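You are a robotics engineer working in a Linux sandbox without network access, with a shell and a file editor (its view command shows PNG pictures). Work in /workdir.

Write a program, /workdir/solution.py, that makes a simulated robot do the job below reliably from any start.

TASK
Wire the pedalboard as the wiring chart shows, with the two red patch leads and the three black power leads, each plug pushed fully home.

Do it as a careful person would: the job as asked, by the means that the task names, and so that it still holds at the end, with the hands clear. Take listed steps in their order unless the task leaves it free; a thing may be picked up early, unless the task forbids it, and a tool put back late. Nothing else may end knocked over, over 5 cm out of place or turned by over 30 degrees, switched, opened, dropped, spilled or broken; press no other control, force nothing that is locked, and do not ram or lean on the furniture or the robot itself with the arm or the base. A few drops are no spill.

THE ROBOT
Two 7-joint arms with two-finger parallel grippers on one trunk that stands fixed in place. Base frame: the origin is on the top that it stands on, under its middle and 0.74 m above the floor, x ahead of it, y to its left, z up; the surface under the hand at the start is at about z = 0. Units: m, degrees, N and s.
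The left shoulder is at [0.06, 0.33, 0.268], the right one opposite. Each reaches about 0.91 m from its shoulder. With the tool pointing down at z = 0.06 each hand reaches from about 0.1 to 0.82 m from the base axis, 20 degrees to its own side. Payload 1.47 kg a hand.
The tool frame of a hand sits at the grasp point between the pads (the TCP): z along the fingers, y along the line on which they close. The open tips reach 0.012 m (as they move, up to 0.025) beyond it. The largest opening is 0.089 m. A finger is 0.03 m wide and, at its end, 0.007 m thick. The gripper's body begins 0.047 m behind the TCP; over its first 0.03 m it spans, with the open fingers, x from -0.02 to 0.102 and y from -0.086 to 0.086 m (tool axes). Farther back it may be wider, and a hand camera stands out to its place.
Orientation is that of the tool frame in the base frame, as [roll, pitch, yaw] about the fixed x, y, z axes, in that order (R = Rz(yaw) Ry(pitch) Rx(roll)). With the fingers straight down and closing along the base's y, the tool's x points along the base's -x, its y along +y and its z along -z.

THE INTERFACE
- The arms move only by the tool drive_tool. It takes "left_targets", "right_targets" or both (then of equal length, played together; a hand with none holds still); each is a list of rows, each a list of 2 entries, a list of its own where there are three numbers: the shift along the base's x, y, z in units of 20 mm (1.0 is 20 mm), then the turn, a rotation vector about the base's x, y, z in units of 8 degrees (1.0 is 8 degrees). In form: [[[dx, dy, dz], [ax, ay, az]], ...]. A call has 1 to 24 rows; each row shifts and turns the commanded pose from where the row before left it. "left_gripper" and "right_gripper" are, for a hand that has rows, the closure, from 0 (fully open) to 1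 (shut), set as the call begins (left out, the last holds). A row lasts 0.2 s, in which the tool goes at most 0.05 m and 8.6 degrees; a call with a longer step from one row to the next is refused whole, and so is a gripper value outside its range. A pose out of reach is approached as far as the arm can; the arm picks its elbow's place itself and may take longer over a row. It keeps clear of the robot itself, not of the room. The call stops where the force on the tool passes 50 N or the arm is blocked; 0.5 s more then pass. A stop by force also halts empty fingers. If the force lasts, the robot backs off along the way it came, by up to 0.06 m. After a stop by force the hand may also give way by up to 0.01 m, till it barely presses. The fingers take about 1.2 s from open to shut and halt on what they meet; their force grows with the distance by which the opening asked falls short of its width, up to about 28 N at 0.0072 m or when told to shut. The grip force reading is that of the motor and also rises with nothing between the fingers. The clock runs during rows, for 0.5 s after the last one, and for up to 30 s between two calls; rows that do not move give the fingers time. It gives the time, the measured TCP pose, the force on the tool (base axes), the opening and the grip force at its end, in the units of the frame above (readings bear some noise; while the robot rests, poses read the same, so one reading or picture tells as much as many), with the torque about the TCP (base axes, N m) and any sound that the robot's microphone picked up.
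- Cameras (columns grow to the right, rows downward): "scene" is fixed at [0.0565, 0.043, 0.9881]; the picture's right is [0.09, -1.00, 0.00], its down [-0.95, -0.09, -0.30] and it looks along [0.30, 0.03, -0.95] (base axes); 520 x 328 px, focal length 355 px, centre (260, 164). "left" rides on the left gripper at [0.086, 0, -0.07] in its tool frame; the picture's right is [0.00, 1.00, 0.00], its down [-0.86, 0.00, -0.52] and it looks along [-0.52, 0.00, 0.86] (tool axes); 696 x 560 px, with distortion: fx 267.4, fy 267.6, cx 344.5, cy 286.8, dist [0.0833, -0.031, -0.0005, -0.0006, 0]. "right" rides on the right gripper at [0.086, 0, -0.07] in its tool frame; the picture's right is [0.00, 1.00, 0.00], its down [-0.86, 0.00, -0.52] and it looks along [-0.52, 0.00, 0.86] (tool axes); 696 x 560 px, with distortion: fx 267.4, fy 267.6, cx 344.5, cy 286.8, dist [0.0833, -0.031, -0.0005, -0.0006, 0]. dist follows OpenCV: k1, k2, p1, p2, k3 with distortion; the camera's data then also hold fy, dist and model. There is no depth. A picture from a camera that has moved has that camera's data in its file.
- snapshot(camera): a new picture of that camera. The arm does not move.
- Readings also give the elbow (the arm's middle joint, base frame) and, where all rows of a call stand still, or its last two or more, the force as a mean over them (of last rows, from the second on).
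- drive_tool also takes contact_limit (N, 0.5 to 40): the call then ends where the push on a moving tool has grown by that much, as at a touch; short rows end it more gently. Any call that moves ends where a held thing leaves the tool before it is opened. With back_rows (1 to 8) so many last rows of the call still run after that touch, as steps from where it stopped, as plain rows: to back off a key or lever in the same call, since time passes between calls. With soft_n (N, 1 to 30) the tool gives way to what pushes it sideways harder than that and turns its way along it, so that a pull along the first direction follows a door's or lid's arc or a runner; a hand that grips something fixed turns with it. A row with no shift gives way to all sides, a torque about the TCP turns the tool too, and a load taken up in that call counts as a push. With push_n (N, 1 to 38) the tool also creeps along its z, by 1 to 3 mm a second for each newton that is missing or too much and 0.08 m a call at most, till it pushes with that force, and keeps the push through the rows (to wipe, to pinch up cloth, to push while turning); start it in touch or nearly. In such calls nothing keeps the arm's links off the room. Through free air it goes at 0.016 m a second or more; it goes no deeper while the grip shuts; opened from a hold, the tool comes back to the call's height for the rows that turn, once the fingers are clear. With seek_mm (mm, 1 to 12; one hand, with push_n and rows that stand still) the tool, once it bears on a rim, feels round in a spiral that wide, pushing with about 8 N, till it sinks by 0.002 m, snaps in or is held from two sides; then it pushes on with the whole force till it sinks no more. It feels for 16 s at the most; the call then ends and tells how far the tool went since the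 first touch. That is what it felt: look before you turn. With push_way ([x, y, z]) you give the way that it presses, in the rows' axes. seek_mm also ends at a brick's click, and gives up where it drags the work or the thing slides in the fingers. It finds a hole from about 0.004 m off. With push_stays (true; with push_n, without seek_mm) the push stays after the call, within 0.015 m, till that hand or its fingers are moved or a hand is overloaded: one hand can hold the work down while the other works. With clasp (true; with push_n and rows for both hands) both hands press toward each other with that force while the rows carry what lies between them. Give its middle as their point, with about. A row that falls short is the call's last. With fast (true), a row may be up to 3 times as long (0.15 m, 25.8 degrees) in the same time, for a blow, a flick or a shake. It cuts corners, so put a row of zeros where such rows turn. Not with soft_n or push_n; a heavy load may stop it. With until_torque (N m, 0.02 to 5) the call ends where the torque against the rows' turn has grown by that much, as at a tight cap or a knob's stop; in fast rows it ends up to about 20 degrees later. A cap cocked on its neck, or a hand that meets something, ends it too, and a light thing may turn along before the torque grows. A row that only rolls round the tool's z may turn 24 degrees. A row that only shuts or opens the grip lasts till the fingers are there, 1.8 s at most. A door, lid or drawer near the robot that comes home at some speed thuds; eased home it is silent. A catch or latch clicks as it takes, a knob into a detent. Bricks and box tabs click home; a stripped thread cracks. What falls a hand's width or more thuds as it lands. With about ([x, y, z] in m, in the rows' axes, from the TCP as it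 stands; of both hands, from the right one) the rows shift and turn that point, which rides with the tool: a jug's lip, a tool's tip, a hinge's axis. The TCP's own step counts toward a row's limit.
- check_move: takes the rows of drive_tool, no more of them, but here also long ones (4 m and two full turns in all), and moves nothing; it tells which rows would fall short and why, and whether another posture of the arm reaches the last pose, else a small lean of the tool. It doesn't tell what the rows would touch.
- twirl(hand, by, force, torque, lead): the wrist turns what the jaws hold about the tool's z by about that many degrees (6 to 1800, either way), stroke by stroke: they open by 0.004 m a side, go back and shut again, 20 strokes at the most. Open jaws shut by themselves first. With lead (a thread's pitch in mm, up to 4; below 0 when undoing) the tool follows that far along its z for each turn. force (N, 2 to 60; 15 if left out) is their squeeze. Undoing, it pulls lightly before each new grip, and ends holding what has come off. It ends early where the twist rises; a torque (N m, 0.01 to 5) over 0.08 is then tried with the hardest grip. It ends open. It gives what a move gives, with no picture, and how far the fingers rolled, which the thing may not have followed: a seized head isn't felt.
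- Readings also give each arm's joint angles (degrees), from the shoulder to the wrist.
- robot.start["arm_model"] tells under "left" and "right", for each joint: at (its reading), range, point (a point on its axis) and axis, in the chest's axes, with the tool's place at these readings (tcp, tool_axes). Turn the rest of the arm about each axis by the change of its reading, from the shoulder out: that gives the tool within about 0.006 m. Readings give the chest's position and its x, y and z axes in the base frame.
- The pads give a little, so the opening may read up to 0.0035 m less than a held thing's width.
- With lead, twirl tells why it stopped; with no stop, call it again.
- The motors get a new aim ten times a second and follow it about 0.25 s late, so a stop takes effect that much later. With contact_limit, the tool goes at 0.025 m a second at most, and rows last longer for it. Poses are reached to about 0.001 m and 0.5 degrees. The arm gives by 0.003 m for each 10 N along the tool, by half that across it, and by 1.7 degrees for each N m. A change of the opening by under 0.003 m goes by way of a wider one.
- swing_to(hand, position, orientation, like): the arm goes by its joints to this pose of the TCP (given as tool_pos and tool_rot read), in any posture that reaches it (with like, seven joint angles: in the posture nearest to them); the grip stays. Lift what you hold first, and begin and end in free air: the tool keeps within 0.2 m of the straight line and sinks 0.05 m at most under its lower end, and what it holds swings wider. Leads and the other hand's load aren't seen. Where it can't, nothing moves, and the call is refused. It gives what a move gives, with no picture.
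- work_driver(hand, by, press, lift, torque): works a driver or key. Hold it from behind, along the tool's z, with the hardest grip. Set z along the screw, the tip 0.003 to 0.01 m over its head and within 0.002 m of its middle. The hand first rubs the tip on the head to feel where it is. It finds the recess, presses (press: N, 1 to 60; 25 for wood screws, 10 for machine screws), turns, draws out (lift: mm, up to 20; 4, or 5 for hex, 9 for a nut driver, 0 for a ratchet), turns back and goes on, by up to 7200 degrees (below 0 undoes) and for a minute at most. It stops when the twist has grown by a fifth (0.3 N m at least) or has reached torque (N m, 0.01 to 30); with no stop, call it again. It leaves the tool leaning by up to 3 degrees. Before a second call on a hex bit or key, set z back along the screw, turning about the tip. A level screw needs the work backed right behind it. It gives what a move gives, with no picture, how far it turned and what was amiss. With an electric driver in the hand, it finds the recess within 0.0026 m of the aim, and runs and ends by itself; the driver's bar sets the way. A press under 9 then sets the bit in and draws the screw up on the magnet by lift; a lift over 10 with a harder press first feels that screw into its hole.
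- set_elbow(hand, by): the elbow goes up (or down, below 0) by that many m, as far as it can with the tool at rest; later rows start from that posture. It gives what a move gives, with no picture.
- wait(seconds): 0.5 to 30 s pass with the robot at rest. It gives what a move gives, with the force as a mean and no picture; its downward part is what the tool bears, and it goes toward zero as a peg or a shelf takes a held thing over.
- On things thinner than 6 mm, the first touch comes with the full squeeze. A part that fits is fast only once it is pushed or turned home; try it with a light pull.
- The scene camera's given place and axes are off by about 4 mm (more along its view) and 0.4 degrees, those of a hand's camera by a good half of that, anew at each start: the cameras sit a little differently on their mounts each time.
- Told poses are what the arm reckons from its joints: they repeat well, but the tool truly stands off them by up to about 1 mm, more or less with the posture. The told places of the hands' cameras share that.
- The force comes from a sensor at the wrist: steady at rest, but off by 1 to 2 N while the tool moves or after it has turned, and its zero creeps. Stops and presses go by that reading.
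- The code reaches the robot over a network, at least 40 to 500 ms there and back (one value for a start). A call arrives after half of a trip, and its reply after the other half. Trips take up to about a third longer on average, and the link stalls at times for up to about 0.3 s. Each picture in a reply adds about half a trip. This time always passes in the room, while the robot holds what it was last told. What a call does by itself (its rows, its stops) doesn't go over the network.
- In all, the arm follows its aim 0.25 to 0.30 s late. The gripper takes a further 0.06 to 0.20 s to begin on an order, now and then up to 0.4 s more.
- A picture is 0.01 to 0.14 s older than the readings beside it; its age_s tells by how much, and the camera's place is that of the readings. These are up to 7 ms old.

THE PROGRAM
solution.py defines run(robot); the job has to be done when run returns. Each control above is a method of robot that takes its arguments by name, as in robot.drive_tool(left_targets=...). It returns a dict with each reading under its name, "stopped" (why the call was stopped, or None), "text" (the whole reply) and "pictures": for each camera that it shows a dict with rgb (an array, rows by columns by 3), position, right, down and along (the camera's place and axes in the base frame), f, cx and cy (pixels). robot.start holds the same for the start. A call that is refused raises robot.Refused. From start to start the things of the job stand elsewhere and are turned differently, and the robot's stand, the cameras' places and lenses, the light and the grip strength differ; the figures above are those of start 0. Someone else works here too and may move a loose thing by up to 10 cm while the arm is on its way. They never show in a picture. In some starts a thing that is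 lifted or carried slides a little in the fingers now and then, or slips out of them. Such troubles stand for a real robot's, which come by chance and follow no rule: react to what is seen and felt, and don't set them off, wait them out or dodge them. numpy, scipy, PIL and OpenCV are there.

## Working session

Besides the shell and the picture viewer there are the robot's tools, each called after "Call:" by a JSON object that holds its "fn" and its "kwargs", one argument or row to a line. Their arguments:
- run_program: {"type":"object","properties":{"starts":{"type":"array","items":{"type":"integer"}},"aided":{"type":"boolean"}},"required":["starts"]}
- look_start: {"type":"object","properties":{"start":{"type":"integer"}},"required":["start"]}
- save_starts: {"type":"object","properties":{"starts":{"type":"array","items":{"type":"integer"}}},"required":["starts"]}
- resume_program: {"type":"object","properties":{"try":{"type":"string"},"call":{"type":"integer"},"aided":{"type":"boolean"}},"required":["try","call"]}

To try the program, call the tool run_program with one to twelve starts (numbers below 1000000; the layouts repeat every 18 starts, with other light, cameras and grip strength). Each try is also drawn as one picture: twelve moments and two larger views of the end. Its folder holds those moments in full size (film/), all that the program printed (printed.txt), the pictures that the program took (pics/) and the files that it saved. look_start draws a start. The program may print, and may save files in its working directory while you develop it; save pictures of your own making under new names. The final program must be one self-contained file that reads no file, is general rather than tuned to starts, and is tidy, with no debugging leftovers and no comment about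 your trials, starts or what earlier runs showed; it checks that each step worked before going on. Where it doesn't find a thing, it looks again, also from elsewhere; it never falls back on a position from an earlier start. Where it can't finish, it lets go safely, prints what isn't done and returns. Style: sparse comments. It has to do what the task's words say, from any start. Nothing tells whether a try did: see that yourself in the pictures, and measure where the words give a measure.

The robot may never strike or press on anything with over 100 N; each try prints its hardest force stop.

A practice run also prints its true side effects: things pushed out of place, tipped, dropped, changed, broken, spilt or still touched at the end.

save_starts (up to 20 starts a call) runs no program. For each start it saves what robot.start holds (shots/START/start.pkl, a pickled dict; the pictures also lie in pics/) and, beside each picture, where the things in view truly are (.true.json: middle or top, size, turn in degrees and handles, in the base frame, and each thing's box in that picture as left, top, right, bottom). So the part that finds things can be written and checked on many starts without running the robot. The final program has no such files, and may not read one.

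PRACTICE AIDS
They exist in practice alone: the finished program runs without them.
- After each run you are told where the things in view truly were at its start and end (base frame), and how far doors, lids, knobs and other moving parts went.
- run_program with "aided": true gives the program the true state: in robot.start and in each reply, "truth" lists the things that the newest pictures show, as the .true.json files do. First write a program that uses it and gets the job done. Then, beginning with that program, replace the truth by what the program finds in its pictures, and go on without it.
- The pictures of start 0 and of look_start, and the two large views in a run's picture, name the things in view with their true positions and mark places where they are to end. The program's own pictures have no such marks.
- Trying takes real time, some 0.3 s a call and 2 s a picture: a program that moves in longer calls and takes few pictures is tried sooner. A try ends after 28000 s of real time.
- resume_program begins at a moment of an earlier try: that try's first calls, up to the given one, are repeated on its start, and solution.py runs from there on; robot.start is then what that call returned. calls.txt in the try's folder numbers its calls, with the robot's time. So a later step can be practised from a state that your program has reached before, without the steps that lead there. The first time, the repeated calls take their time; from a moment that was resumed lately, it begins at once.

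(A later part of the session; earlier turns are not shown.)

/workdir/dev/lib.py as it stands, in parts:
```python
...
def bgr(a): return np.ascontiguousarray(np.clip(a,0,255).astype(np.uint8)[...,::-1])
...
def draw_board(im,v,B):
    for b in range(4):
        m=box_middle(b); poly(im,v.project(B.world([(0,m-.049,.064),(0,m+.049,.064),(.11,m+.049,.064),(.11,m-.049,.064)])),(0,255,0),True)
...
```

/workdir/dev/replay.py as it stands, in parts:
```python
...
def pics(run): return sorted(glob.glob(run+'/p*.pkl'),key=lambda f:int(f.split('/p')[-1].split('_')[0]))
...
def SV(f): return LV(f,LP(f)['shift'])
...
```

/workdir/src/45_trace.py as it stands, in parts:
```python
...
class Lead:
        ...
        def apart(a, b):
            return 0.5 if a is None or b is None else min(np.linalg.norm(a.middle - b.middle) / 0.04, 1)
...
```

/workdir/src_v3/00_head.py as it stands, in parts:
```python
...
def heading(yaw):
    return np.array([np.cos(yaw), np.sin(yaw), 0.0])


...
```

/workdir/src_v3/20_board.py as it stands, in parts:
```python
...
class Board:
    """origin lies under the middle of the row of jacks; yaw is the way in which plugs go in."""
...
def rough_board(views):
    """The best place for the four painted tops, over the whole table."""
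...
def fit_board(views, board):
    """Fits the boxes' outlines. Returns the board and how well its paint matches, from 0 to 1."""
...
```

```bash
cd /workdir && cat src/48_chain.py src/50_arms.py src/55_grasp.py src/57_plan.py
```

```text
OUT_OF_REACH = 10


@dataclass
class Pose:
    """A TCP pose. With no pitch or roll the fingers point down and the camera looks towards yaw."""
    place: np.ndarray
    yaw: float
    pitch: float = 0.0
    roll: float = 0.0

    def rotation(self):
        return Rotation.from_euler("ZYX", [self.yaw, -self.pitch, self.roll]) * Rotation.from_euler("y", np.pi)

    def numbers(self):
        return np.r_[self.place, self.yaw, self.pitch, self.roll]

    def shifted(self, shift):
        return Pose(self.place + shift, self.yaw, self.pitch, self.roll)

    def turned(self, yaw=0.0, pitch=0.0):
        return Pose(self.place, self.yaw + yaw, self.pitch + pitch, self.roll)

    def point(self, in_tool):
        return self.place + self.rotation().apply(in_tool)

    @staticmethod
    def of(numbers):
        return Pose(np.array(numbers[:3]), *numbers[3:])

    @staticmethod
    def putting(in_tool, place, yaw, pitch=0.0, roll=0.0):
        """The pose that brings a point of the tool to a place."""
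        pose = Pose(np.zeros(3), yaw, pitch, roll)
        return pose.shifted(place - pose.point(in_tool))


def at_height(pose, height):
    return pose.shifted((height - pose.place[2]) * UP)


def course_through(waypoints, step, turn=0.13):
    course = [waypoints[0]]
    for start, goal in zip(waypoints, waypoints[1:]):
        change = goal.numbers() - start.numbers()
        count = max(1, int(np.ceil(max(np.linalg.norm(change[:3]) / step, np.linalg.norm(change[3:]) / turn))))
        course += [Pose.of(start.numbers() + change * (k + 1) / count) for k in range(count)]
    return course


class Chain:
    """An arm's kinematics, worked for many postures at once."""

    def __init__(self, start, hand):
        model, chest = start["arm_model"][hand], np.array(start["chest axes"])
        points = start["chest position"] + np.array([*model["point"], model["tcp"]]) @ chest
        self.shoulder, self.links = points[0], np.diff(points, axis=0)
        self.axes = np.array(model["axis"]) @ chest
        self.tool = (np.array(model["tool_axes"]) @ chest).T
        self.at = np.radians(model["at"])
        self.low, self.high = np.radians(model["range"]).T
        self.side = SIDES[hand]

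    def _settle(self, joints, pose, rounds):
        """Reaches a pose with the least motion of the joints, as the robot does. Returns the angles, the joints' places and the miss."""
        rotation = pose.rotation().as_matrix()
        for _ in range(rounds):
            steps = Rotation.from_rotvec(((joints - self.at)[..., None] * self.axes).reshape(-1, 3)).as_matrix()
            turns = list(itertools.accumulate(steps.reshape(-1, 7, 3, 3).swapaxes(0, 1), np.matmul))
            links, axes = (np.einsum("knij,kj->nki", turns, vectors) for vectors in (self.links, self.axes))
            ends = self.shoulder + np.cumsum(links, axis=1)
            jacobian = np.concatenate([np.cross(axes, ends[:, -1:] - ends + links), axes], axis=2)
            twist = Rotation.from_matrix(rotation @ (turns[-1] @ self.tool).swapaxes(1, 2)).as_rotvec()
            miss = np.c_[pose.place - ends[:, -1], twist]
            step = (jacobian @ np.linalg.solve(jacobian.swapaxes(1, 2) @ jacobian + 1e-6 * np.eye(6), miss[..., None]))[..., 0]
            joints = joints + step / np.maximum(np.linalg.norm(step, axis=1, keepdims=True) / 0.4, 1)
        return joints, ends - links, np.linalg.norm(miss, axis=1)

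    def _discomfort(self, joints, places, board):
        """High near the joints' ends, with the elbow out to the side, and with the arm near the trunk or behind the board."""
        margin = np.minimum(joints - self.low, self.high - joints).min(axis=-1)
        margin = np.minimum(margin, joints[..., 5] - 0.05)
        elbow, wrist = places[..., 3, :], places[..., 6, :]
        arm, upper = wrist - self.shoulder, elbow - self.shoulder
        aside = np.cross(arm, upper)[..., 2] / np.linalg.norm(arm[..., :2], axis=-1)
        trunk = np.min([np.linalg.norm((elbow + share * (wrist - elbow))[..., :2], axis=-1) for share in (0, 0.35, 0.7, 1)], axis=0)
        cost = ramp(margin, 0.25, 0.05) + 3 * abs(aside) + 0.2 * abs(joints[..., 2]) + ramp(trunk, 0.17, 0.11)
        barred = (margin < 0.05) | (abs(aside) > 0.22) | (trunk < 0.11)
        if board is not None:
            barred |= board.local(np.stack([elbow, wrist]))[..., 0].max(axis=0) > 0.16
        return cost + OUT_OF_REACH * barred

    def posture(self, waypoints, board):
        """The joint angles from which the arm follows these waypoints with most ease, and what that costs."""
        x, y, _ = waypoints[0].place - self.shoulder
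        bearing = self.side * np.arctan2(y, x)
        joints = np.array([(-bearing - swivel, lean, swivel, 2.0, 0, 1.2, self.side * waypoints[0].yaw - bearing - np.pi)
                           for lean in (-0.5, 0, 0.5) for swivel in np.linspace(-1.5, 1.5, 11)])
        states = []
        for pose in course_through(waypoints, 0.04, 0.2):
            states.append(self._settle(states[-1][0] if states else joints, pose, 3 if states else 20))
        joints, places, misses = map(np.array, zip(*states))
        roll = joints[..., 6]
        roll -= 2 * np.pi * np.round((roll.max(axis=0) + roll.min(axis=0)) / (4 * np.pi))
        costs = (self._discomfort(joints, places, board) + OUT_OF_REACH * (misses > 0.002)).max(axis=0)
        return joints[0, np.argmin(costs)], costs.min()


class Arms:
    """Moves the hands through waypoints and keeps track of what they were told."""
    FULL_GAP = 0.0888

    def __init__(self, robot):
        self.robot = robot
        self.reading = robot.start
        self.sounds = ""
        self.chains = {hand: Chain(robot.start, hand) for hand in HANDS}
        self.aim = {hand: self._measured(hand, 0.0) for hand in HANDS}
        self.camera_shift = {hand: np.zeros(3) for hand in HANDS}

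    def _measured(self, hand, near):
        turned = Rotation.from_euler("xyz", self.reading[f"{hand}_tool_rot"], degrees=True)
        yaw, pitch, roll = (turned * Rotation.from_euler("y", -np.pi)).as_euler("ZYX")
        return Pose(np.array(self.reading[f"{hand}_tool_pos"], float), near + wrap(yaw - near), -pitch, roll)

    def pose(self, hand):
        return self._measured(hand, self.aim[hand].yaw)

    def force(self, hand):
        return np.array(self.reading[f"{hand}_wrist_force"], float)

    def gap(self, hand):
        return self.reading[f"{hand}_finger_gap"]

    def heard(self, sound):
        """Whether there was such a sound since this was last asked."""
        was, self.sounds = sound in self.sounds, self.sounds.replace(sound, "")
        return was

    @staticmethod
    def _rows(course):
        return [[((b.place - a.place) / 0.02).tolist(),
                 ((b.rotation() * a.rotation().inv()).as_rotvec(degrees=True) / 8).tolist()]
                for a, b in zip(course, course[1:])]

    def can_follow(self, hand, waypoints):
        rows = self._rows(course_through([self.aim[hand], *waypoints], 0.4, 1.0))
        return "fall short" not in self.robot.check_move(**{f"{hand}_targets": rows[:24]})["text"]

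    def move(self, hand, *waypoints, gap=None, step=0.04, rest=0, loaded=False, **options):
        """Plays waypoints. Returns False if the hand was stopped or fell short."""
        course = course_through([self.aim[hand], *waypoints], step) + [waypoints[-1]] * rest
        if gap is not None:
            options[f"{hand}_gripper"] = float(np.clip(1 - gap / self.FULL_GAP, 0, 1))
        for first in range(0, len(course) - 1, 24):
            part = course[first:first + 25]
            self.reading = self.robot.drive_tool(**{f"{hand}_targets": self._rows(part)}, **options)
            self.sounds += " ".join(line for line in self.reading["text"].splitlines() if line.startswith("heard"))
            error = self._measured(hand, part[-1].yaw).numbers() - part[-1].numbers()
            failed = self.reading["stopped"] or np.linalg.norm(error / [1, 1, 1, 8, 8, 8]) > 0.008
            # Under load the hand gives way while its command stands; a free hand's command goes on from near where it is.
            share = 1 if failed or "push_n" in options else 0 if loaded else 0.3
            self.aim[hand] = Pose.of(part[-1].numbers() + share * error)
            if failed:
                return False
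        return True

    def grip(self, hand, gap):
        return self.move(hand, self.aim[hand], gap=gap, loaded=True)

    def swing(self, hand, pose, joints):
        """The robot's search for a way may fail by chance, so it is asked several times."""
        for _ in range(4):
            try:
                self.reading = self.robot.swing_to(hand=hand, position=pose.place.tolist(), like=np.degrees(joints).tolist(),
                                                   orientation=pose.rotation().as_euler("xyz", degrees=True).tolist())
            except self.robot.Refused as refusal:
                note("REFUSED", hand, np.round(pose.numbers(), 2), np.degrees(joints).round(), refusal)
                continue
            self.aim[hand] = self._measured(hand, pose.yaw)
            if abs(np.degrees(joints) - self.reading[f"{hand}_joint angles"]).max() > 15: note("POSTURE", np.degrees(joints).round(), self.reading[f"{hand}_joint angles"])
            return not self.reading["stopped"]
        return False

    def look(self, hand):
        return View(self.robot.snapshot(camera=hand)["pictures"][hand], self.gap(hand), self.camera_shift[hand])




AGAINST_BOARD = 10
# A finger and its links: how far they stand out from its pad, and how high above its tip.
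FINGER_OUTLINE = np.array([(0, 0), (7, 0), (7, 9), (13, 9), (13, 20), (13, 30), (13, 41), (20, 49), (28, 57),
                           (35, 59.5), (42, 62), (49, 64), (52, 68), (49, 76)]) / 1000


@dataclass
class Grip:
    """The hand comes down at the first pose, slides through the others and shuts at the last.

    back is how far the TCP then stands behind the plug's front or, on a cable, behind its tail."""
    poses: list
    opening: float
    back: float
    risk: float
    tilt: float = 0.0

    def turned(self, yaw):
        return replace(self, poses=[pose.turned(yaw) for pose in self.poses])

    def way_down(self):
        return [at_height(self.poses[0], SWING_Z), *self.poses]


def on_table(place, yaw, opening, roll=0.0):
    """The pose with the fingertips on either side of a place, just above the table."""
    height = 0.0008 + (opening / 2 + 0.007) * abs(np.sin(roll))
    return Pose.putting([0, 0, finger_reach(opening)], place * [1, 1, 0] + height * UP, yaw, 0.0, roll)


def hits_board(board, seated, poses, opening):
    """Whether the hand, coming down to one of these poses, would touch the board or a plug in it."""
    hull = [(x, side * (opening / 2 + out), finger_reach(opening) - up)
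            for x in (-0.015, -0.005, 0.005, 0.015) for side in (-1, 1) for out, up in FINGER_OUTLINE]
    hull += [(x, y, -0.049) for x in (-0.03, 0, 0.03) for y in np.linspace(-0.055, 0.055, 5)]
    hull += [(x, y, -0.06) for x in (0.075, 0.1) for y in (-0.02, 0.02)]
    x, y, z = board.local(np.concatenate([pose.point(np.array(hull)) for pose in poses])).T
    blocks = [(PLATE_FRONT, PLATE_BACK, 0, PLATE_HALF, BOX_FOOT), (0, BOX_DEPTH, 0, 0.223, BOX_TOP), (0.012, BOX_DEPTH, 0, 0.21, KNOB_TOP)]
    blocks += [(-0.046, 0, JACK_ALONG[jack], 0.006, JACK_Z + 0.007) for jack in seated]
    margin = 0.0025
    return any(((x > near - margin) & (x < far + margin) & (abs(y - middle) < half + margin) & (z < top + margin)).any()
               for near, far, middle, half, top in blocks)


def clutter(view, place, yaw, radius, opening, reach):
    """What lies in the fingers' way beside a round thing, mm by mm along it. A cable across one finger adds up to about 2."""
    sight = place * [1, 1, 0] - view.place
    inner = radius * np.hypot(1, (sight @ beside(yaw)) / sight[2]) + 0.0022
    across = np.arange(inner, opening / 2 + 0.0085, 0.001)
    across = np.r_[-across, across][:, None]
    along = np.arange(-reach, reach + 1)[:, None, None] / 1000
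    points = place * [1, 1, 0] + radius * UP + along * heading(yaw) + across * beside(yaw)
    return (ramp(view.at(view.layers, points)[..., 2], 0.45, 0.8) * view.sees(points)).sum(axis=1) / 18


def leaning_ways(place, yaw, radius, opening):
    """Ways to end upright with a plug between the fingers: at once, or leaning at first and pushing it aside."""
    yield [on_table(place, yaw, opening)]
    for lean, aside, side in itertools.product(np.radians((6, 11, 16, 22)), (0.008, 0.017, 0.028, 0.04), (1, -1)):
        if (opening + 0.007) * np.sin(lean) < 2 * radius - 0.002 and aside < 0.012 + 0.12 * lean:
            yield [on_table(place - share * side * aside * beside(yaw), yaw, opening, side * lean * (1 - share))
                   for share in np.linspace(0, 1, 4)]


def times_near(place, places, reach):
    return sum(np.linalg.norm((place - other)[:2]) < reach for other in places)


def plug_grip(view, board, seated, plug, tried):
    """The least hindered grip on a plug that lies on the table. Cables across it are ploughed away along its axis."""
    grips = []
    for back, slack in itertools.product((0.019, 0.024, 0.029), (0.011, 0.005)):
        place, opening = plug.at(-back), 2 * plug.kind.radius + slack
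        lane = clutter(view, place, plug.yaw, plug.kind.radius, opening, 116)
        ways = leaning_ways(place, plug.yaw, plug.kind.radius, opening)
        for poses in itertools.islice((way for way in ways if not hits_board(board, seated, way, opening)), 2):
            for entry in range(-100, 61, 5):
                shift = entry / 1000 * heading(plug.yaw)
                under = lane[entry + 100:entry + 133].sum()
                swept = lane[min(entry, 0) + 100:max(entry, 0) + 133].sum()
                risk = min(under, 4) + 0.06 * min(swept, 15) + 0.005 * abs(entry) + 0.1 * (entry < 0) + 1.2 * abs(poses[0].roll)
                risk += 25 * (back - 0.019) + 0.1 * (slack < 0.01) + 0.7 * times_near(place + shift, tried, 0.009)
                lead_in = [poses[0].shifted(share * shift) for share in (1, 0.5)] if entry else []
                grips.append(Grip(lead_in + poses, opening, back, risk, 0.4 * (lane[130:175].sum() > 0.7)))
    for grip in sorted(grips, key=lambda grip: grip.risk):
        if not hits_board(board, seated, grip.poses[:2], grip.opening):
            return grip
    return Grip([], 0.0, 0.0, AGAINST_BOARD)


def cable_grips(view, board, seated, lead, tried):
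    """Some grips on a lead's cable near its first end, the least hindered first."""
    grips = []
    for k in range(6, min(len(lead.path) - 8, 60)):
        way = lead.path[k - 3] - lead.path[k + 3]
        pose = on_table(lead.path[k], np.arctan2(way[1], way[0]), 0.016)
        stretch = lead.path[k - 3:k + 4]
        shown = (view.at(view.layers, stretch)[:, lead.kind.layer] * view.sees(stretch) * ~behind_board(view, board, stretch)).mean()
        risk = clutter(view, pose.place, pose.yaw, 0.0035, 0.016, 16).sum() + 4 * max(0.6 - shown, 0) + 7 * k * TRACE_STEP
        if shown > 0.3 and board.local(pose.place)[0] < PLATE_BACK and not hits_board(board, seated, [pose], 0.02):
            grips.append(Grip([pose], 0.016, k * TRACE_STEP, risk))
    for _ in range(min(len(grips), 6)):
        yield min(grips, key=lambda grip: grip.risk + times_near(grip.poses[0].place, tried, 0.015))


def centred(view, kind, grip):
    """The same grip on a cable, moved sideways to where this view shows the cable. None if it shows none."""
    pose = grip.poses[0]
    offsets = np.linspace(-0.008, 0.008, 17)[:, None] * beside(pose.yaw)
    points = np.array([*pose.place[:2], kind.cable_radius]) + offsets + np.linspace(-0.012, 0.012, 13)[:, None, None] * heading(pose.yaw)
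    shown = view.at(view.layers, points)[..., kind.layer].mean(axis=0) - 30 * np.linalg.norm(offsets, axis=1)
    return replace(grip, poses=[pose.shifted(offsets[np.argmax(shown)])]) if shown.max() > 0.15 else None


def cramped(place):
    """By how much a place is too near the robot, or too far from it, for both arms to work there."""
    near, far = (np.hypot(place[0] - 0.06, abs(place[1]) + offset) for offset in (-0.33, 0.33))
    return max(0.17 - np.hypot(*place[:2]), 0.27 - near, far - 0.68, 0)


def crowding(view, board, middle, yaw):
    """How ill a place suits a plug: for what lies there, and for being near the board or hard to reach."""
    along, across = np.meshgrid(np.linspace(-0.03, 0.03, 31), np.linspace(-0.028, 0.028, 29))
    points = middle * [1, 1, 0] + along[..., None] * heading(yaw) + across[..., None] * beside(yaw)
    return 25 * view.at(view.layers, points, 0.3)[..., 2].mean() + out_of_bounds(board, middle, 0.09)


def out_of_bounds(board, place, clearance):
    x, y, _ = board.local(place)
    return 100 * (max(x + clearance, 0) + max(-x - 0.28, 0) + max(abs(y) - 0.28, 0) + cramped(place))


def free_side(view, board, side):
    """A clear place for a plug at one side of the table, pointing outward."""
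    yaw = board.yaw + side * np.pi / 2
    places = [board.world([x, side * y, GRIP_Z]) for y in (0.28, 0.25, 0.22) for x in np.linspace(-0.1, -0.24, 8)]
    return Pose(min(places, key=lambda place: crowding(view, board, place, yaw) - 10 * abs(board.local(place)[1])), yaw)


def free_place(view, board, lead, start, ahead):
    """Where to take a hand, which holds a lead so far behind its first plug's middle, so that the plug will lie clear."""
    anchor = lead.ends[1]
    length = lead.kind.cable - ahead + lead.kind.body / 2
    stiff = ramp(ahead, 0.13, 0.05)
    old = start.place + ahead * heading(start.yaw) if ahead < 0.03 else lead.path[0]
    places = []
    for way, distance, turn in itertools.product(np.arange(0, 6.28, 0.393), (0.02, 0.05, 0.08, 0.11, 0.15, 0.2), (0, -0.6, 0.6)):
        pose = Pose(start.place + distance * heading(way), start.yaw + turn)
        trail = stiff * heading(pose.yaw) + (1 - stiff) * (old - pose.place) / np.linalg.norm(old - pose.place)
        yaw = np.arctan2(trail[1], trail[0])
        middle = pose.place + ahead * heading(yaw)
        cost = crowding(view, board, middle, yaw) + out_of_bounds(board, pose.place, 0.075) + 5 * distance + 0.3 * abs(turn)
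        if ahead > 0.03:
            cost += 20 * max(heading(way) @ heading(start.yaw) - 0.3 * stiff, 0) + 2 * (np.linalg.norm((middle - old)[:2]) < 0.04)
        if anchor is not None:
            stretch = np.linalg.norm((pose.place - anchor.tail)[:2]) - length
            cost += 10 * max(stretch, 0) if anchor.jack is None else 300 * max(stretch + 0.05, 0)
        places.append((cost, pose))
    return min(places, key=lambda place: place[0])[1]


def loop_path(kind, a, b):
    """About where a lead lies once it joins these jacks, in the board's axes."""
    left, right = sorted(JACK_ALONG[[a, b]])
    depth = 0.054 + (kind.cable - right + left) / 2
    corners = [(0, left), (0.04 - depth, left), (-depth, left + 0.04), (-depth, right - 0.04), (0.04 - depth, right), (0, right)]
    return np.concatenate([np.linspace(start, end, 20) for start, end in zip(corners, corners[1:])])


def cover(paths, place):
    """From 0 to 1: how likely one of these cables is to lie over a plug at this place."""
    return max((ramp(np.linalg.norm(path - place[:2], axis=1).min(), 0.045, 0.02) for path in paths), default=0.0)


def trapping(path, loop, link):
    """How badly a loop traps a lead that lies on this path and will make this link: most near the board, and if it has to double back."""
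    total = 0.0
    for leg in loop[[0, -1], 1]:
        crossings = path[1:][np.diff(path[:, 1] > leg), 0]
        if len(crossings):
            offsets = JACK_ALONG[list(link[1:])] - leg
            doubling = ramp(abs(offsets).min(), -0.05, 0.12) * (offsets.prod() > 0)
            total += ramp(crossings.max(), loop[:, 0].min() - 0.02, -0.03) ** 2 * (0.4 + 1.5 * doubling)
    return total


def is_barred(plug, jack, barred):
    return times_near(plug.middle, [place for place, goal in barred if goal == jack], 0.01) > 0


def first_step(board, lead, link, loops, barred):
    """The best way to begin a link with this lead: its cost, the lead with the end to take first in front, and that end's jack."""
    steps = []
    for way, (jack, mate) in itertools.product((lead, lead.reversed()), (link[1:], link[:0:-1])):
        here, there = board.local([end.middle for end in way.ends])[:, :2]
        tails = np.array([(-0.04, JACK_ALONG[jack]), (-0.04, JACK_ALONG[mate])])
        crossed = (here[1] - there[1]) * (tails[0, 1] - tails[1, 1]) < 0
        drag = max(np.linalg.norm(tails[0] - there) - 0.95 * lead.kind.cable, 0)
        left_at = there if drag < 0.02 else board.local(way.path[-min(round(drag / TRACE_STEP) - 4, len(way.path))])
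        stub = np.linspace((0, JACK_ALONG[jack]), (-0.08, JACK_ALONG[jack]), 9)
        cost = 1.5 * crossed + 1.2 * is_barred(way.ends[0], jack, barred) + 3 * drag + np.linalg.norm(tails - [here, there], axis=1).sum()
        cost += sum(trapping(board.local(lead.path), loop, link) for loop in loops)
        steps.append((cost + cover(loops + [stub], left_at) + 3 * (there[0] - here[0]), way, jack))
    return min(steps, key=lambda step: step[0])


def plan_order(board, leads, links, loops, hindrances, barred):
    """The lead and jack to go on with, chosen so that finished loops will hinder the later leads least."""
    count = range(len(leads))
    places = [board.local([end.middle for end in lead.ends]) for lead in leads]
    steps = {(k, link): first_step(board, leads[k], link, loops, barred) for k in count for link in links if link[0] is leads[k].kind}
    harms = {(k, link, sooner): 1.5 * sum(cover([loop_path(*sooner)], place) for place in places[k])
             + trapping(board.local(leads[k].path), loop_path(*sooner), link) for k, link in steps for sooner in links}

    def cost(chosen, order):
        total = hindrances[order[0]] + sum(steps[k, chosen[k]][0] for k in count)
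        total += sum(rank * places[k][:, 0].max() for rank, k in enumerate(order))
        return total + sum(harms[later, chosen[later], chosen[sooner]] for sooner, later in itertools.combinations(order, 2))

    choices = [chosen for chosen in itertools.permutations(links, len(leads)) if all((k, chosen[k]) in steps for k in count)]
    chosen, order = min(itertools.product(choices, itertools.permutations(count)), key=lambda plan: cost(*plan))
    note("plan", [(leads[k].kind.name, np.round(places[k][:, :2].ravel() * 1000).astype(int).tolist(), chosen[k][1:]) for k in order], round(cost(chosen, order), 2), [round(float(harms[b, chosen[b], chosen[a]]), 1) for a, b in itertools.combinations(order, 2)])
    return steps[order[0], chosen[order[0]]][1:]
```

```bash
cd /workdir && cat dev/wrap.py dev/replay.py dev/lib.py dev/edit.py dev/sum.py dev/brief.py dev/depth.py dev/build.sh; ls runs
```

```text
# ---- development logging ----
import pickle as _pk, time as _tm, sys as _sys, traceback as _tb
_lf=open('log.txt','w',buffering=1)
def note(*a): print(*a,file=_lf)
def _r3(x): return [round(float(v),1) for v in x]
class _Log:
    def __init__(s,robot):
        s._r=robot; s.start=robot.start; s.Refused=robot.Refused; s.n=0; s.last=robot.start; s.truth=robot.start.get('truth')
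    def snapshot(s,camera):
        r=s._r.snapshot(camera=camera); s.n+=1
        p=dict(r['pictures'][camera]); p['png']=cv2.imencode('.png',p.pop('rgb'))[1]
        p['state']={k:v for k,v in s.last.items() if k not in('pictures','text','arm_model','truth')}
        p['truth']=s.truth=r.get('truth'); p['hand']=camera
        f=_sys._getframe(1); p['shift']=getattr(f.f_locals.get('self'),'camera_shift',{}).get(camera)
        f=f.f_back
        while f.f_code.co_name in('look_from','look_down','<listcomp>'): f=f.f_back
        if f.f_code.co_name=='<listcomp>': f=f.f_back
        p['where']=f.f_code.co_name
        job=f.f_locals.get('self'); b=getattr(job,'board',None)
        p['board']=None if b is None else (b.origin,b.yaw); p['seated']={j:k.name for j,k in getattr(job,'seated',{}).items()}
        _pk.dump(p,open('p%03d_%s.pkl'%(s.n,p['where'].strip('_')),'wb'))
        note('   [%d] snapshot %s %s'%(s.n,camera,p['where']))
        return r
    def check_move(s,**k):
        r=s._r.check_move(**k); s.n+=1; note('   [%d] check'%s.n,list(k),repr(r.get('text'))[:400]); return r
    def __getattr__(s,name):
        def call(**k):
            r=getattr(s._r,name)(**k); s.n+=1; s.last=r
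            hs=[h for h in('left','right') if h+'_targets' in k or k.get('hand')==h]
            ex=[l for l in r['text'].split('\n') if not l.startswith(('left_','right_','chest','time','left joints','right joints'))]
            f=_sys._getframe(1)
            while f.f_code.co_name in('go','move','grip','swing','begin','look_from','<listcomp>'): f=f.f_back
            note('   [%d] %.1fs %s%s'%(s.n,r['time_s'],f.f_code.co_name,'~' if name=='swing_to' else ''),*['%s %s %s J%s F%s g%.1f'%(h[0],_r3(np.array(r[h+'_tool_pos'])*1000),r[h+'_tool_rot'],str([round(j) for j in r[h+'_joint angles']]).replace(' ',''),r[h+'_wrist_force'],r[h+'_finger_gap']*1000) for h in hs],' | '.join(ex)[:300])
            return r
        return call
_run=run
def run(robot):
    t=_tm.time(); c=_tm.process_time()
    try: _run(_Log(robot))
    except Exception:
        note(_tb.format_exc()); raise
    finally: note('real',round(_tm.time()-t),'cpu',round(_tm.process_time()-c))
exec(open('/workdir/dev/lib.py').read())
np.set_printoptions(suppress=True,linewidth=200)
class R: pass
LINKS=[(POWER,1,6),(POWER,4,8),(POWER,7,10),(PATCH,2,9),(PATCH,3,11)]
def pics(run): return sorted(glob.glob(run+'/p*.pkl'),key=lambda f:int(f.split('/p')[-1].split('_')[0]))
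def pic(run,n): return glob.glob(run+'/p%03d_*'%n)[0]
def SV(f): return LV(f,LP(f)['shift'])
def job_at(run,n):
    f=pic(run,n); v=SV(f); r=R(); r.start=L('shots/%d/start.pkl'%(int(run.split('start')[1])%18))
    J=Job(r); J.board=fit_board([v],Board(*v.p['board']))[0]; J.views=[v]; J.links=LINKS; J.hand=v.p['hand']
    J.seated={j:PATCH if k=='red' else POWER for j,k in v.p['seated'].items()}
    later=[g for g in pics(run)[pics(run).index(f)+1:][:2] if 'find_leads' in g or 'look_from' in g]
    J.look_from=lambda *a,**k: SV(later.pop(0)) if later else v
    return J
def draw_leads(J,v):
    im=bgr(v.rgb)
    for l,c in zip(J.leads,[(0,255,0),(255,255,0),(255,0,255),(0,255,255),(255,128,0)]):
        for u in v.project(l.path)[::2]: cv2.circle(im,(int(u[0]),int(u[1])),1,c,-1)
        for e in l.ends:
            if e is not None: draw_plug(im,v,e,c)
    return im
def draw_grip(im,v,pose,opening,c=(255,255,255)):
    for s in (-1,1):
        poly(im,v.project(pose.point(np.array([(x,s*(opening/2+y),finger_reach(opening)) for x,y in((-.015,0),(.015,0),(.015,.007),(-.015,.007))]))),c,True)
import glob,json,pickle,sys,time,os
import numpy as np, cv2
sys.path.insert(0,'/workdir/dev')
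from mont import mont
for f in sorted(glob.glob('/workdir/src/*.py')): exec(compile(open(f).read(),f,'exec'),globals())
def L(f): return pickle.load(open(f,'rb'))
def bgr(a): return np.ascontiguousarray(np.clip(a,0,255).astype(np.uint8)[...,::-1])
def poly(im,uv,c,closed=False,w=1): cv2.polylines(im,[np.round(np.asarray(uv)*16).astype(np.int32).reshape(-1,1,2)],closed,c,w,cv2.LINE_AA,4)
def draw_board(im,v,B):
    for b in range(4):
        m=box_middle(b); poly(im,v.project(B.world([(0,m-.049,.064),(0,m+.049,.064),(.11,m+.049,.064),(.11,m-.049,.064)])),(0,255,0),True)
def LP(f):
    p=L(f)
    if 'png' in p: p['rgb']=cv2.imdecode(p['png'],1)
    return p
def LV(f,shift=np.zeros(3)):
    p=LP(f); v=View(p,p['state'][p['hand']+'_finger_gap'],shift); v.p=p; return v
def draw_plug(im,v,p,c=(0,255,0)):
    s=beside(p.yaw)*p.kind.radius
    poly(im,v.project(np.array([p.front+s,p.at(-p.kind.body)+s,p.at(-p.kind.body)-s,p.front-s,p.at(p.kind.pin)])),c,True)
    u=v.project(p.middle); cv2.putText(im,'%.2f'%p.score,(int(u[0])-12,int(u[1])-9),0,0.35,c)
def true_plugs(T,kind):
    nm='patch plug' if kind is PATCH else 'power plug'
    return [np.array(t['centre']) for t in T if t['name']==nm]
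def centre_of(p): return p.at((p.kind.pin-p.kind.body-p.kind.relief)/2)
def note(*a): print(*a)
def sub(f,*pairs):
    s=open(f).read()
    for a,b in pairs:
        assert a in s,(f,a)
        s=s.replace(a,b)
    open(f,'w').write(s)
def between(f,a,b,new):
    s=open(f).read(); i=s.index(a); j=s.index(b,i); open(f,'w').write(s[:i]+new+s[j:])
import sys,subprocess,re
for r in sys.argv[1:]:
    out=subprocess.run(['python','dev/brief.py',r],capture_output=True,text=True).stdout.splitlines()
    print('==',r); line=''
    for l in out:
        if re.match(r'\d+ (options|standing|plan|hindr|fingers)',l): continue
        m=re.match(r'(\d+) MOVE (\w)\w+ (\S+) (.*)',l)
        if m:
            if line: print(line)
            line='%s %s%s %s'%(m[1],m[2],m[3],re.sub(r'\.?\s+',' ',m[4]).replace('.]',']')); continue
        m=re.match(r'\d+ hover (\[.*?\]) (\S+) (\S+) back (\S+) open (\S+) entry (\S+) roll (\S+) risk (\S+)',l)
        if m: line+=' s%s b%d e%s r%s k%s'%(m[3],float(m[4])*1000,m[6],m[7],m[8]); continue
        m=re.match(r'\d+ jacks (\d+) (\[.*?\]) (\[.*?\])',l)
        if m: js=eval(m[2]); line+=' J%d%s%s'%(len(js),'*'*(int(m[1]) in js),[float(x) for x in m[3][1:-1].split()][:2]); continue
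        m=re.match(r'  push (.*)\| end (\[.*?\]) side max (\S+)',l)
        if m:
            steps=m[1].split(); snap='snap' in m[1]
            line+=(' ok@%s %s'%(steps[-1],m[2]) if snap and float(m[3])<5 else ' PUSH '+m[1]+m[2]+' side'+m[3]); continue
        if line: print(line); line=''
        print('   ',re.sub(r'J\[.*?\] ','',l)[:170])
    if line: print(line)
import sys,re
# condensed log: python dev/brief.py run [from] [to]
L=open(sys.argv[1]+'/log.txt').read().splitlines()
a=int(sys.argv[2]) if len(sys.argv)>2 else 0; b=int(sys.argv[3]) if len(sys.argv)>3 else 10**9
n=0; push=[]
for l in L:
    m=re.match(r'\s+\[(\d+)\]',l)
    if m: n=int(m.group(1))
    if not a<=n<=b: continue
    if l.startswith('push '):
        v=[float(x) for x in re.findall(r'-?\d+\.?\d*',l)]; push.append(v); continue
    if 'push_home' in l:
        if 'heard' in l or 'stopped' in l: push.append(l[l.index(' g')+1:].split(' ',1)[1])
        continue
    if push:
        print('  push',' '.join(p if isinstance(p,str) else '%.0f:%.0f'%(p[0],-p[3]) for p in push),'| end',[p for p in push if not isinstance(p,str)][-1][1:3],'side max',max(max(abs(p[4]),abs(p[5])) for p in push if not isinstance(p,str))); push=[]
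    if m:
        if 'heard' in l or 'stopped' in l or 'short' in l: print(l.strip()[:230])
    elif l.startswith('lead'):
        if '-l' in sys.argv: print(l)
    else: print('%d'%n,l[:200])
exec(open('/workdir/dev/lib.py').read())
for r in sys.argv[1:]:
    fs=sorted(glob.glob(r+'/p*overview*'),key=lambda f:int(f.split('/p')[-1].split('_')[0])); p=LP(fs[-1]); T=p['truth']
    t=[t for t in T if t['name']=='pedalboard'][0]; yaw=np.radians(t['yaw']+90)
    BT=Board((np.array(t['centre'])-0.057*heading(yaw))*[1,1,0],yaw)
    out=[]
    for k in KINDS:
        for c in true_plugs(T,k):
            l=BT.local(c); j=int(np.argmin(abs(JACK_ALONG-l[1]))); out.append((j,k.name[0],round((l[0]-(k.pin-k.body-k.relief)/2)*1000,1),round((l[1]-JACK_ALONG[j])*1000,1),round(l[2]*1000,1)))
    print(r,sorted(out))
print(t,[t for t in T if 'plug' in t['name']][:2])
cd /workdir && cat src/*.py dev/wrap.py > solution.py && python -m py_compile solution.py && rm -rf __pycache__
002_start0
003_start0
004_start0
005_start19
005_start20
005_start21
005_start23
005_start24
005_start25
005_start27
005_start29
005_start30
005_start32
005_start33
005_start34
006_start0
007_start21
007_start30
008_start21
008_start30
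009_start21
009_start30
010_start21
011_start21
012_start37
012_start42
012_start47
012_start51
013_start47
014_start47
015_start37
016_start37
017_start37
018_start37
019_start42
020_start55
020_start60
020_start65
020_start69
```

```bash
cd /workdir && cp -r src src_v4 && python dev/sum.py runs/020_start55 runs/020_start60 | cut -c1-220
```

```text
== runs/020_start55
    17 camera right [-0.6 -0.8  4.4] [0, 1, 2, 3, 4, 5, 6, 7, 8, 9, 10, 11]
    28 camera left [-1.7  0.6 -1.4] [0, 1, 2, 3, 4, 5, 6, 7, 8, 9, 10, 11]
30 bNone [[-54.0, 74.0], [22.0, -288.0]]
    30 lay out [  22. -288.] to [-100.  220.] 16
 s0.55 b19 e0 r0 k0.0
57 b4 [-104 224] s0.88 b19 e0 r0 k0.0 J9[0.8, 0.1] ok@4:15 [-0.7, -1.0]
87 b8 [-121 34] s0.75 b19 e50 r0 k0.41 J6*[-0.2, 1.5] PUSH -16:-0 -13:-0 -10:-0 -8:0 -7:0 -5:2 -3:6 -2:8 -1:8 heard: snap 2:6 2:11 2:17 [-0.8, -0.0] side5.6
117 b6 [-117 -241] s1.0 b19 e5 r0 k0.14 J10*[0.3, -0.5] PUSH -16:-0 -11:0 -10:0 -8:0 -7:2 -5:3 -4:5 -3:7 -2:8 heard: snap 1:6 2:10 2:16 [-0.0, -0.8] side6.0
147 b1 [-120 130] s1.0 b19 e-20 r0 k0.36 J5*[1.2, 1.0] PUSH -17:-0 -13:0 -11:0 -9:0 -7:0 -5:1 -2:5 -1:6 -0:8 heard: snap 3:6 4:11 5:18 [-0.2, -1.0] side7.6
178 r2 [-122 301] s0.99 b19 e0 r0 k0.0 J4*[0.5, 0.3] ok@4:16 [0.2, -0.1]
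213 r9 [-187 -203] s0.99 b19 e0 r0 k0.0 J4*[-0.4, 2.9] ok@6:17 [-1.0, -0.1]
250 b7 [-235 257]
250 b10 [-240 -114] s1.0 b19 e0 r0 k0.0 J3*[-0.2, 1.5] PUSH -16:-0 -12:0 -10:0 -8:0 -7:1 -5:4 -3:5 -3:6 -1:6 heard: snap 2:6 2:10 2:18 [-0.6, -1.1] side6.7
279 b7 [-203 107] s1.0 b19 e0 r0 k0.0 J3*[0.1, 0.5] ok@4:17 [0.9, -1.0]
310 r3 [-78 90] s0.83 b29 e0 r0 k3.18
    [316] 578.4s come_down l [353.4, 97.2, 37.7] [-179.8, 0.0, -57.1] F[0.6, 0.1, 1.8] g19.2 stopped in row 4 (left hand): the force on the tool changed by as much as was ask
    316 SETBACK a finger came down on something
321 r3 [-59 96] s1.0 b19 e0 r-6 k4.9
    328 SETBACK a finger came down on something
333 r3 [-63 100] s0.99 b19 e5 r0 k5.03
    [339] 614.9s come_down l [359.7, 122.4, 32.0] [-179.9, 0.1, -89.5] F[0.1, 0.5, 2.2] g19.2 stopped in row 4 (left hand): the force on the tool changed by as much as was as
    340 SETBACK a finger came down on something
345 r3 [-58 98] s0.98 b29 e-100 r-6 k1.6
    [351] 633.8s come_down l [362.1, 5.6, 33.9] [-173.9, 0.1, -90.0] F[-0.3, 0.8, 3.3] g19.2 stopped in row 4 (left hand): the force on the tool changed by as much as was ask
    352 SETBACK a finger came down on something
357 rNone [[-171.0, -348.0], [-60.0, 98.0]]
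    357 lay out [-171. -348.] to [-120. -280.] 0
 s0.99 b19 e0 r0 k0.0
375 r3 [-110 47] s0.94 b19 e45 r0 k0.78
    384 SETBACK the plug isn't held
389 r3 [-141 44] s0.91 b19 e15 r0 k0.96
    [399] 751.7s carry l [277.9, 55.7, 59.7] [-179.7, 0.1, -157.3] F[4.3, -0.6, -1.2] g13.6 stopped in row 3 (left hand): the force on the tool changed by as much as was aske
    399 SETBACK the lead caught or slipped: stopped in row 3 (left hand): the force on the tool changed by as much as was asked; the commanded pose now lies on the row's line
    [400] 753.5s recover l [279.8, 55.7, 76.5] [-179.3, 0.2, -157.5] F[5.3, 0.2, -2.0] g13.6 stopped in row 3 (left hand): the force on the tool changed by as much as was ask
    [401] 755.2s recover l [276.7, 60.3, 80.7] [-179.3, 0.3, -157.4] F[0.4, 0.1, -0.7] g13.6 heard: pop | stopped in row 2 (left hand): the force on the tool changed by as mu
    412 stands {4: None, 6: 0.006, 1: 0.009, 2: 0.007, 7: 0.005}
    414 stands {4: None, 8: 0.006, 6: 0.005, 9: 0.0, 10: 0.001, 7: 0.003}
 J1[-1.2, 3.5] J1[-5.3, -1.1]
    420 SETBACK the jack ECHO DC wasn't seen
424 r3 [-119 62] s0.92 b24 e-70 r0 k1.07
    [430] 790.3s come_down l [223.0, 31.0, 32.8] [-180.0, 0.1, -143.9] F[0.2, 0.5, 1.9] g18.9 stopped in row 4 (left hand): the force on the tool changed by as much as was as
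    430 SETBACK a finger came down on something
435 r3 [-118 61] s0.86 b24 e-80 r0 k1.03
    [441] 806.3s come_down l [215.3, 23.4, 32.2] [-179.9, 0.0, -143.6] F[-0.2, 0.6, 3.0] g18.4 stopped in row 4 (left hand): the force on the tool changed by as much as was a
    442 SETBACK a finger came down on something
447 rNone [[-118.0, 60.0], [-89.0, -282.0]]
    447 lay out [ -89. -282.] to [-100. -220.] 0
 s0.98 b19 e0 r0 k0.0
465 r3 [-162 103] s0.96 b19 e0 r0 k0.1 J3*[0.7, 1.3] ok@4:17 [-0.6, -0.8]
502 r11 [ -98 -235] s0.99 b19 e0 r0 k0.0 J2*[-0.8, 1.0] ok@13:13 [-0.9, -1.8]
    545 stands {4: None, 6: 0.0, 1: 0.0, 2: -0.002, 7: 0.0, 3: -0.002}
    547 stands {4: None, 8: 0.004, 6: 0.001, 9: -0.001, 10: 0.001, 7: 0.0, 11: -0.001}
 J2[0.7, 0.9]
559 b4 [-70 69] s1.0 b19 e-80 r0 k1.4
    566 SETBACK a finger came down on something
571 b4 [-71 68] s1.0 b19 e-90 r0 k1.45
    578 SETBACK a finger came down on something
583 b4 [-71 68] s1.0 b19 e-100 r0 k1.5
    [589] 1077.8s come_down r [256.5, 19.9, 29.7] [-179.6, -0.1, -139.1] F[-0.3, -0.1, 1.4] g21.9 stopped in row 4 (right hand): the force on the tool changed by as much as w
    590 SETBACK a finger came down on something
595 bNone [[-14.0, -90.0], [-71.0, 69.0]]
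    599 draw out [-187.    5.   26.] 131 centred 2 back 0.148 risk 1.04 to [-80. -11.  26.] 131
615 bNone [[-14.0, -90.0], None]
    619 draw out [-159. -135.   26.] -66 centred 1 back 0.128 risk 0.9 to [-138.   14.   26.] -66
    [624] 1147.8s draw_out r [280.1, -85.3, 81.7] [179.8, 0.3, 121.2] F[4.2, -1.4, -1.0] g2.7 stopped in row 23 (right hand): the force on the tool changed by as much as was 
633 bNone [[-14.0, -90.0], None]
    637 draw out [-160. -120.   26.] -76 centred 1 back 0.136 risk 0.95 to [-144.  -11.   26.] -76
    [642] 1178.3s draw_out r [276.5, -75.3, 83.7] [179.6, 0.1, 111.6] F[3.9, -1.9, -1.1] g2.7 stopped in row 22 (right hand): the force on the tool changed by as much as was 
651 bNone [[-14.0, -91.0], None]
    655 draw out [-163. -103.   26.] -86 centred 1 back 0.152 risk 1.06 to [-106.   -8.   26.] -86
    [661] 1213.4s draw_out r [309.5, -7.0, 86.0] [-179.9, 0.5, 102.2] F[2.8, -3.3, -1.1] g2.7 stopped in row 11 (right hand): the force on the tool changed by as much as was 
666 bNone [[-73.0, 75.0], [-14.0, -90.0]]
    670 draw out [-64. -75.  26.] 138 centred 7 back 0.2 risk 1.41 to [-53. -68.  26.] 138
    [675] 1240.6s draw_out r [362.2, -57.0, 42.2] [-179.9, 0.0, -34.0] F[2.5, 0.1, -2.0] g1.5 stopped in row 6 (right hand): the force on the tool changed by as much as was a
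681 bNone [[-14.0, -91.0], [-74.0, 76.0]]
    685 draw out [-80.  58.  26.] 62 centred 1 back 0.044 risk 1.97 to [-224.   19.   26.] 96
701 b4 [-216 42] s0.99 b19 e0 r0 k0.0 J3*[0.1, -0.9] PUSH -16:-0 -12:0 -10:0 -8:0 -6:0 -4:6 -4:8 -4:12 -3:14 -1:16 -1:17 -1:20 [0.3, 2.2] side6.2 ok@2:15 [0.2, 4.6]
    744 stands {6: 0.001, 1: 0.0, 2: -0.002, 7: 0.001, 3: -0.002, 4: 0.001}
    746 stands {8: 0.006, 6: 0.001, 9: -0.001, 10: 0.004, 7: 0.001, 11: 0.0, 4: 0.005}
 J1[-0.3, -0.1] J1[0.1, 0.3]
    752 SETBACK the jack SUPPLY 18 V wasn't seen
    758 stands {6: None, 1: -0.001, 2: -0.002, 7: 0.0, 3: -0.003, 4: 0.0}
    760 stands {8: 0.005, 6: 0.0, 9: -0.002, 10: 0.002, 7: 0.0, 11: -0.002, 4: 0.004}
 J1[0.6, 0.3] J1[0.6, 0.2]
    766 SETBACK the jack SUPPLY 18 V wasn't seen
    772 stands {6: 0.001, 1: -0.001, 2: -0.003, 7: -0.002, 3: -0.003, 4: 0.0}
    774 stands {8: 0.004, 6: 0.001, 9: -0.001, 10: 0.003, 7: 0.0, 11: -0.001, 4: 0.004}
    775 real 2620 cpu 105
== runs/020_start60
    17 camera right [ 0.9 -0.4  3.1] [0, 1, 2, 3, 4, 5, 6, 7, 8, 9, 10, 11]
    28 camera left [-0.3 -0.8  1.5] [0, 1, 2, 3, 4, 5, 6, 7, 8, 9, 10, 11]
30 bNone [[-103.0, 295.0], [-20.0, -70.0]]
    30 lay out [-103.  295.] to [-120.  220.] 0
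 s1.0 b19 e0 r0 k0.0
47 r11 [ -16 -325] s0.98 b19 e0 r0 k0.0 J6*[-0.5, 0.6] PUSH -33:-0 -30:-0 -28:0 -26:0 -24:1 -24:4 -20:2 -16:2 -12:3 -10:3 -8:4 -7:6 -7:8 -6:11 -3:9 -1:9 1:9 2:9 heard: snap 4:9 5:14 5:20 [0.8, -1.3] side5.6
86 r3 [-115 136] s0.99 b19 e0 r0 k0.0 J9*[-0.3, 0.4] ok@4:20 [0.5, -0.7]
123 b6 [ -98 -136] s0.93 b19 e30 r0 k0.51 J10*[-0.3, -0.4] PUSH -16:-0 -13:0 -10:0 -8:0 -6:0 -5:0 -1:0 2:0 4:0 5:0 6:4 6:6 6:11 6:15 6:18 6:22 [-0.0, -1.3] side4.7
    157 SETBACK the plug isn't held
162 b6 [-24 -29] s0.88 b19 e0 r0 k0.0 J10*[-0.5, 0.6] PUSH -16:-0 -12:-0 -10:-0 -8:-0 -8:5 -8:6 -8:10 -8:14 [0.7, -1.4] side2.6 PUSH -8:8 -8:12 -8:16 [-2.3, 3.5] side3.0
    189 SETBACK the plug didn't go into SUPPLY 9 V
196 b6 [-89 -64] s1.0 b19 e0 r0 k0.0 J10*[-0.2, 0.8] ok@3:18 [1.5, -1.6]
225 b1 [-57 235] s1.0 b19 e0 r-6 k0.13 J6*[0.2, -0.3] ok@-0:15 [1.0, -1.2]
255 b8 [-145 -81] s0.89 b19 e50 r0 k0.74
    [265] 426.6s carry l [288.4, -92.3, 59.8] [-179.9, 0.0, 157.2] F[1.0, -1.2, -0.4] g10.8 stopped in row 3 (left hand): the force on the tool changed by as much as was aske
    265 SETBACK the lead caught or slipped: stopped in row 3 (left hand): the force on the tool changed by as much as was asked; the commanded pose now lies on the row's line
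272 b8 [-104 -59] s1.0 b19 e0 r0 k0.0 J5*[-4.8, 1.7] ok@1:18 [1.2, -0.7]
302 b4 [-128 193] s1.0 b19 e0 r0 k0.0 J6*[-0.7, 0.4] ok@2:16 [0.5, -0.8]
    341 SETBACK the pedalboard isn't where it was
347 r2 [-147 307] s0.99 b19 e0 r0 k0.0 J4*[0.3, -0.6] ok@3:16 [1.2, -0.2]
384 r9 [-170 -180] s1.0 b19 e0 r0 k0.0 J4*[0.1, 0.7] ok@6:15 [1.3, -0.8]
423 b7 [-235 162] s1.0 b19 e0 r0 k0.0 J3*[-0.2, 0.8] ok@1:15 [1.2, -0.7]
452 b10 [-206 -249] s1.0 b19 e0 r0 k0.0 J1*[0.2, 0.7] ok@12:12 [-0.0, -1.8]
    487 stands {3: -0.002, 6: 0.0, 1: 0.0, 4: 0.0, 2: -0.002, 7: 0.004}
    489 stands {11: -0.002, 6: 0.0, 8: 0.0, 4: 0.004, 9: -0.003, 7: 0.0, 10: -0.001}
    490 real 1487 cpu 66
```

```bash
cd /workdir && sed -n '/\[325\]/,/\[348\]/p' runs/020_start60/log.txt | grep -v push | cut -c1-200; ls runs/020_start60/p3[34]*
```

```text
   [327] 523.7s let_go l [423.7, 43.1, 54.8] [-179.9, -0.5, -179.9] J[33,15,5,130,-1,36,-141] F[0.2, 0.1, 0.0] g20.9 
   [328] 524.7s let_go l [424.7, 43.4, 86.3] [-179.9, 0.0, -179.9] J[33,11,5,129,-2,40,-141] F[0.6, 0.1, 0.0] g20.9 
   [329] 526.2s overview l [425.3, 43.9, 160.6] [-179.9, -0.2, -179.9] J[32,4,6,124,0,52,-142] F[0.2, 0.1, 0.0] g21.6 
   [330] 527.9s overview~ l [434.3, -15.3, 240.0] [179.8, -25.0, -179.7] J[36,24,0,82,14,94,-146] F[0.3, 1.2, 0.3] g21.6 
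   [331] snapshot left overview
   [332] 529.4s find_board~ l [375.3, 0.1, 378.7] [179.9, -7.9, -179.9] J[40,2,3,89,5,95,-136] F[0.4, 0.3, -0.3] g21.6 
   [333] snapshot left find_board
   [334] 531.1s overview~ l [442.4, -13.0, 240.2] [-179.9, -24.9, 177.9] J[34,26,2,80,13,95,-148] F[0.9, 0.7, -0.1] g21.6 
   [335] snapshot left overview
   [336] 532.8s find_board~ l [375.0, -0.5, 378.1] [-180.0, -7.9, -179.9] J[38,2,5,89,5,95,-136] F[0.3, 0.5, -0.1] g21.6 
   [337] snapshot left find_board
   [338] 534.8s overview~ l [447.7, -15.8, 239.7] [180.0, -25.1, -179.8] J[35,27,0,78,14,96,-146] F[0.6, 0.6, 0.6] g21.6 
   [339] snapshot left overview
   [340] 537.4s find_board~ l [375.9, -0.9, 378.3] [180.0, -8.0, 180.0] J[40,2,3,89,5,95,-136] F[0.7, 0.3, 0.1] g21.6 
   [341] snapshot left find_board
SETBACK the pedalboard isn't where it was
   [342] 539.9s overview~ l [447.4, -14.7, 239.8] [179.8, -24.8, -179.8] J[34,27,2,79,13,95,-146] F[0.6, 0.9, 0.2] g21.6 
   [343] snapshot left overview
   [344] 541.5s find_board~ l [374.7, 0.1, 378.6] [-179.9, -8.0, 179.8] J[38,2,5,90,5,95,-137] F[0.6, 0.1, 0.0] g21.6 
   [345] snapshot left find_board
   [346] 543.3s overview~ l [434.6, -15.6, 240.1] [-179.9, -25.3, -179.6] J[36,24,0,82,15,94,-146] F[0.3, 1.2, 0.3] g21.6 
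   [347] snapshot left overview
lead red 4.1 (None, [-171.0, -161.0], -90, 0.95) (None, [-147.0, 307.0], 87, 0.88)
lead black 2.3 (None, [-234.0, 159.0], 95, 0.98) (None, [-207.0, -213.0], -88, 0.99)
hindrances [0.0, 0.0]
plan [('red', [-171, -161, -147, 307], (2, 9)), ('black', [-234, 159, -207, -213], (7, 10))] 0.6 [0.0]
MOVE red 2 [-147.  307.]
options [(np.float64(1.26), 'left', [11, -46, 0, 166, 0, 60, -82], -87)]
   [348] 549.5s look_down~ l [296.4, 376.3, 160.1] [-180.0, -0.1, -92.6] J[-12,-45,1,165,1,60,-104] F[2.2, 1.3, 2.5] g21.6 
runs/020_start60/p331_overview.pkl
runs/020_start60/p333_find_board.pkl
runs/020_start60/p335_overview.pkl
runs/020_start60/p337_find_board.pkl
runs/020_start60/p339_overview.pkl
runs/020_start60/p341_find_board.pkl
runs/020_start60/p343_overview.pkl
runs/020_start60/p345_find_board.pkl
runs/020_start60/p347_overview.pkl
runs/020_start60/p349_look_closely.pkl
```

```bash
cd /workdir && cat > /tmp/a.py <<'E'
exec(open('/workdir/dev/replay.py').read())
run='runs/020_start60'
ims=[]
for f in pics(run):
    n=int(f.split('/p')[-1].split('_')[0])
    if 325<n<350 and ('overview' in f or 'find_board' in f):
        v=SV(f); B=Board(*v.p['board'])
        if 'overview' in f:
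            b,m=fit_board([v],B)
        else:
            b,m=fit_board([v],rough_board([v]))
        t=[t for t in v.p['truth'] if t['name']=='pedalboard'][0]; yaw=np.radians(t['yaw']+90)
        print(f,np.round(B.origin,4),round(np.degrees(B.yaw),2),'->',np.round(b.origin,4),round(np.degrees(b.yaw),2),round(m,3),round(b.apart(B),4),np.round(np.array(t['centre'])-0.057*heading(yaw),4),t['yaw']+90)
        im=bgr(v.rgb); draw_board(im,v,b); ims.append(im)
cv2.imwrite('v/a.png',np.hstack(ims[:2]))
E
python /tmp/a.py
```

```text
runs/020_start60/p331_overview.pkl [ 0.4411 -0.0149  0.    ] 0.35 -> [ 0.4482 -0.0171  0.    ] 2.56 0.757 0.0152 [ 0.444 -0.013  0.039] 0.0Traceback (most recent call last):
  File "/tmp/a.py", line 12, in <module>
    t=[t for t in v.p['truth'] if t['name']=='pedalboard'][0]; yaw=np.radians(t['yaw']+90)
      ~~~~~~~~~~~~~~~~~~~~~~~~~~~~~~~~~~~~~~~~~~~~~~~~~~~~^^^
IndexError: list index out of range
```

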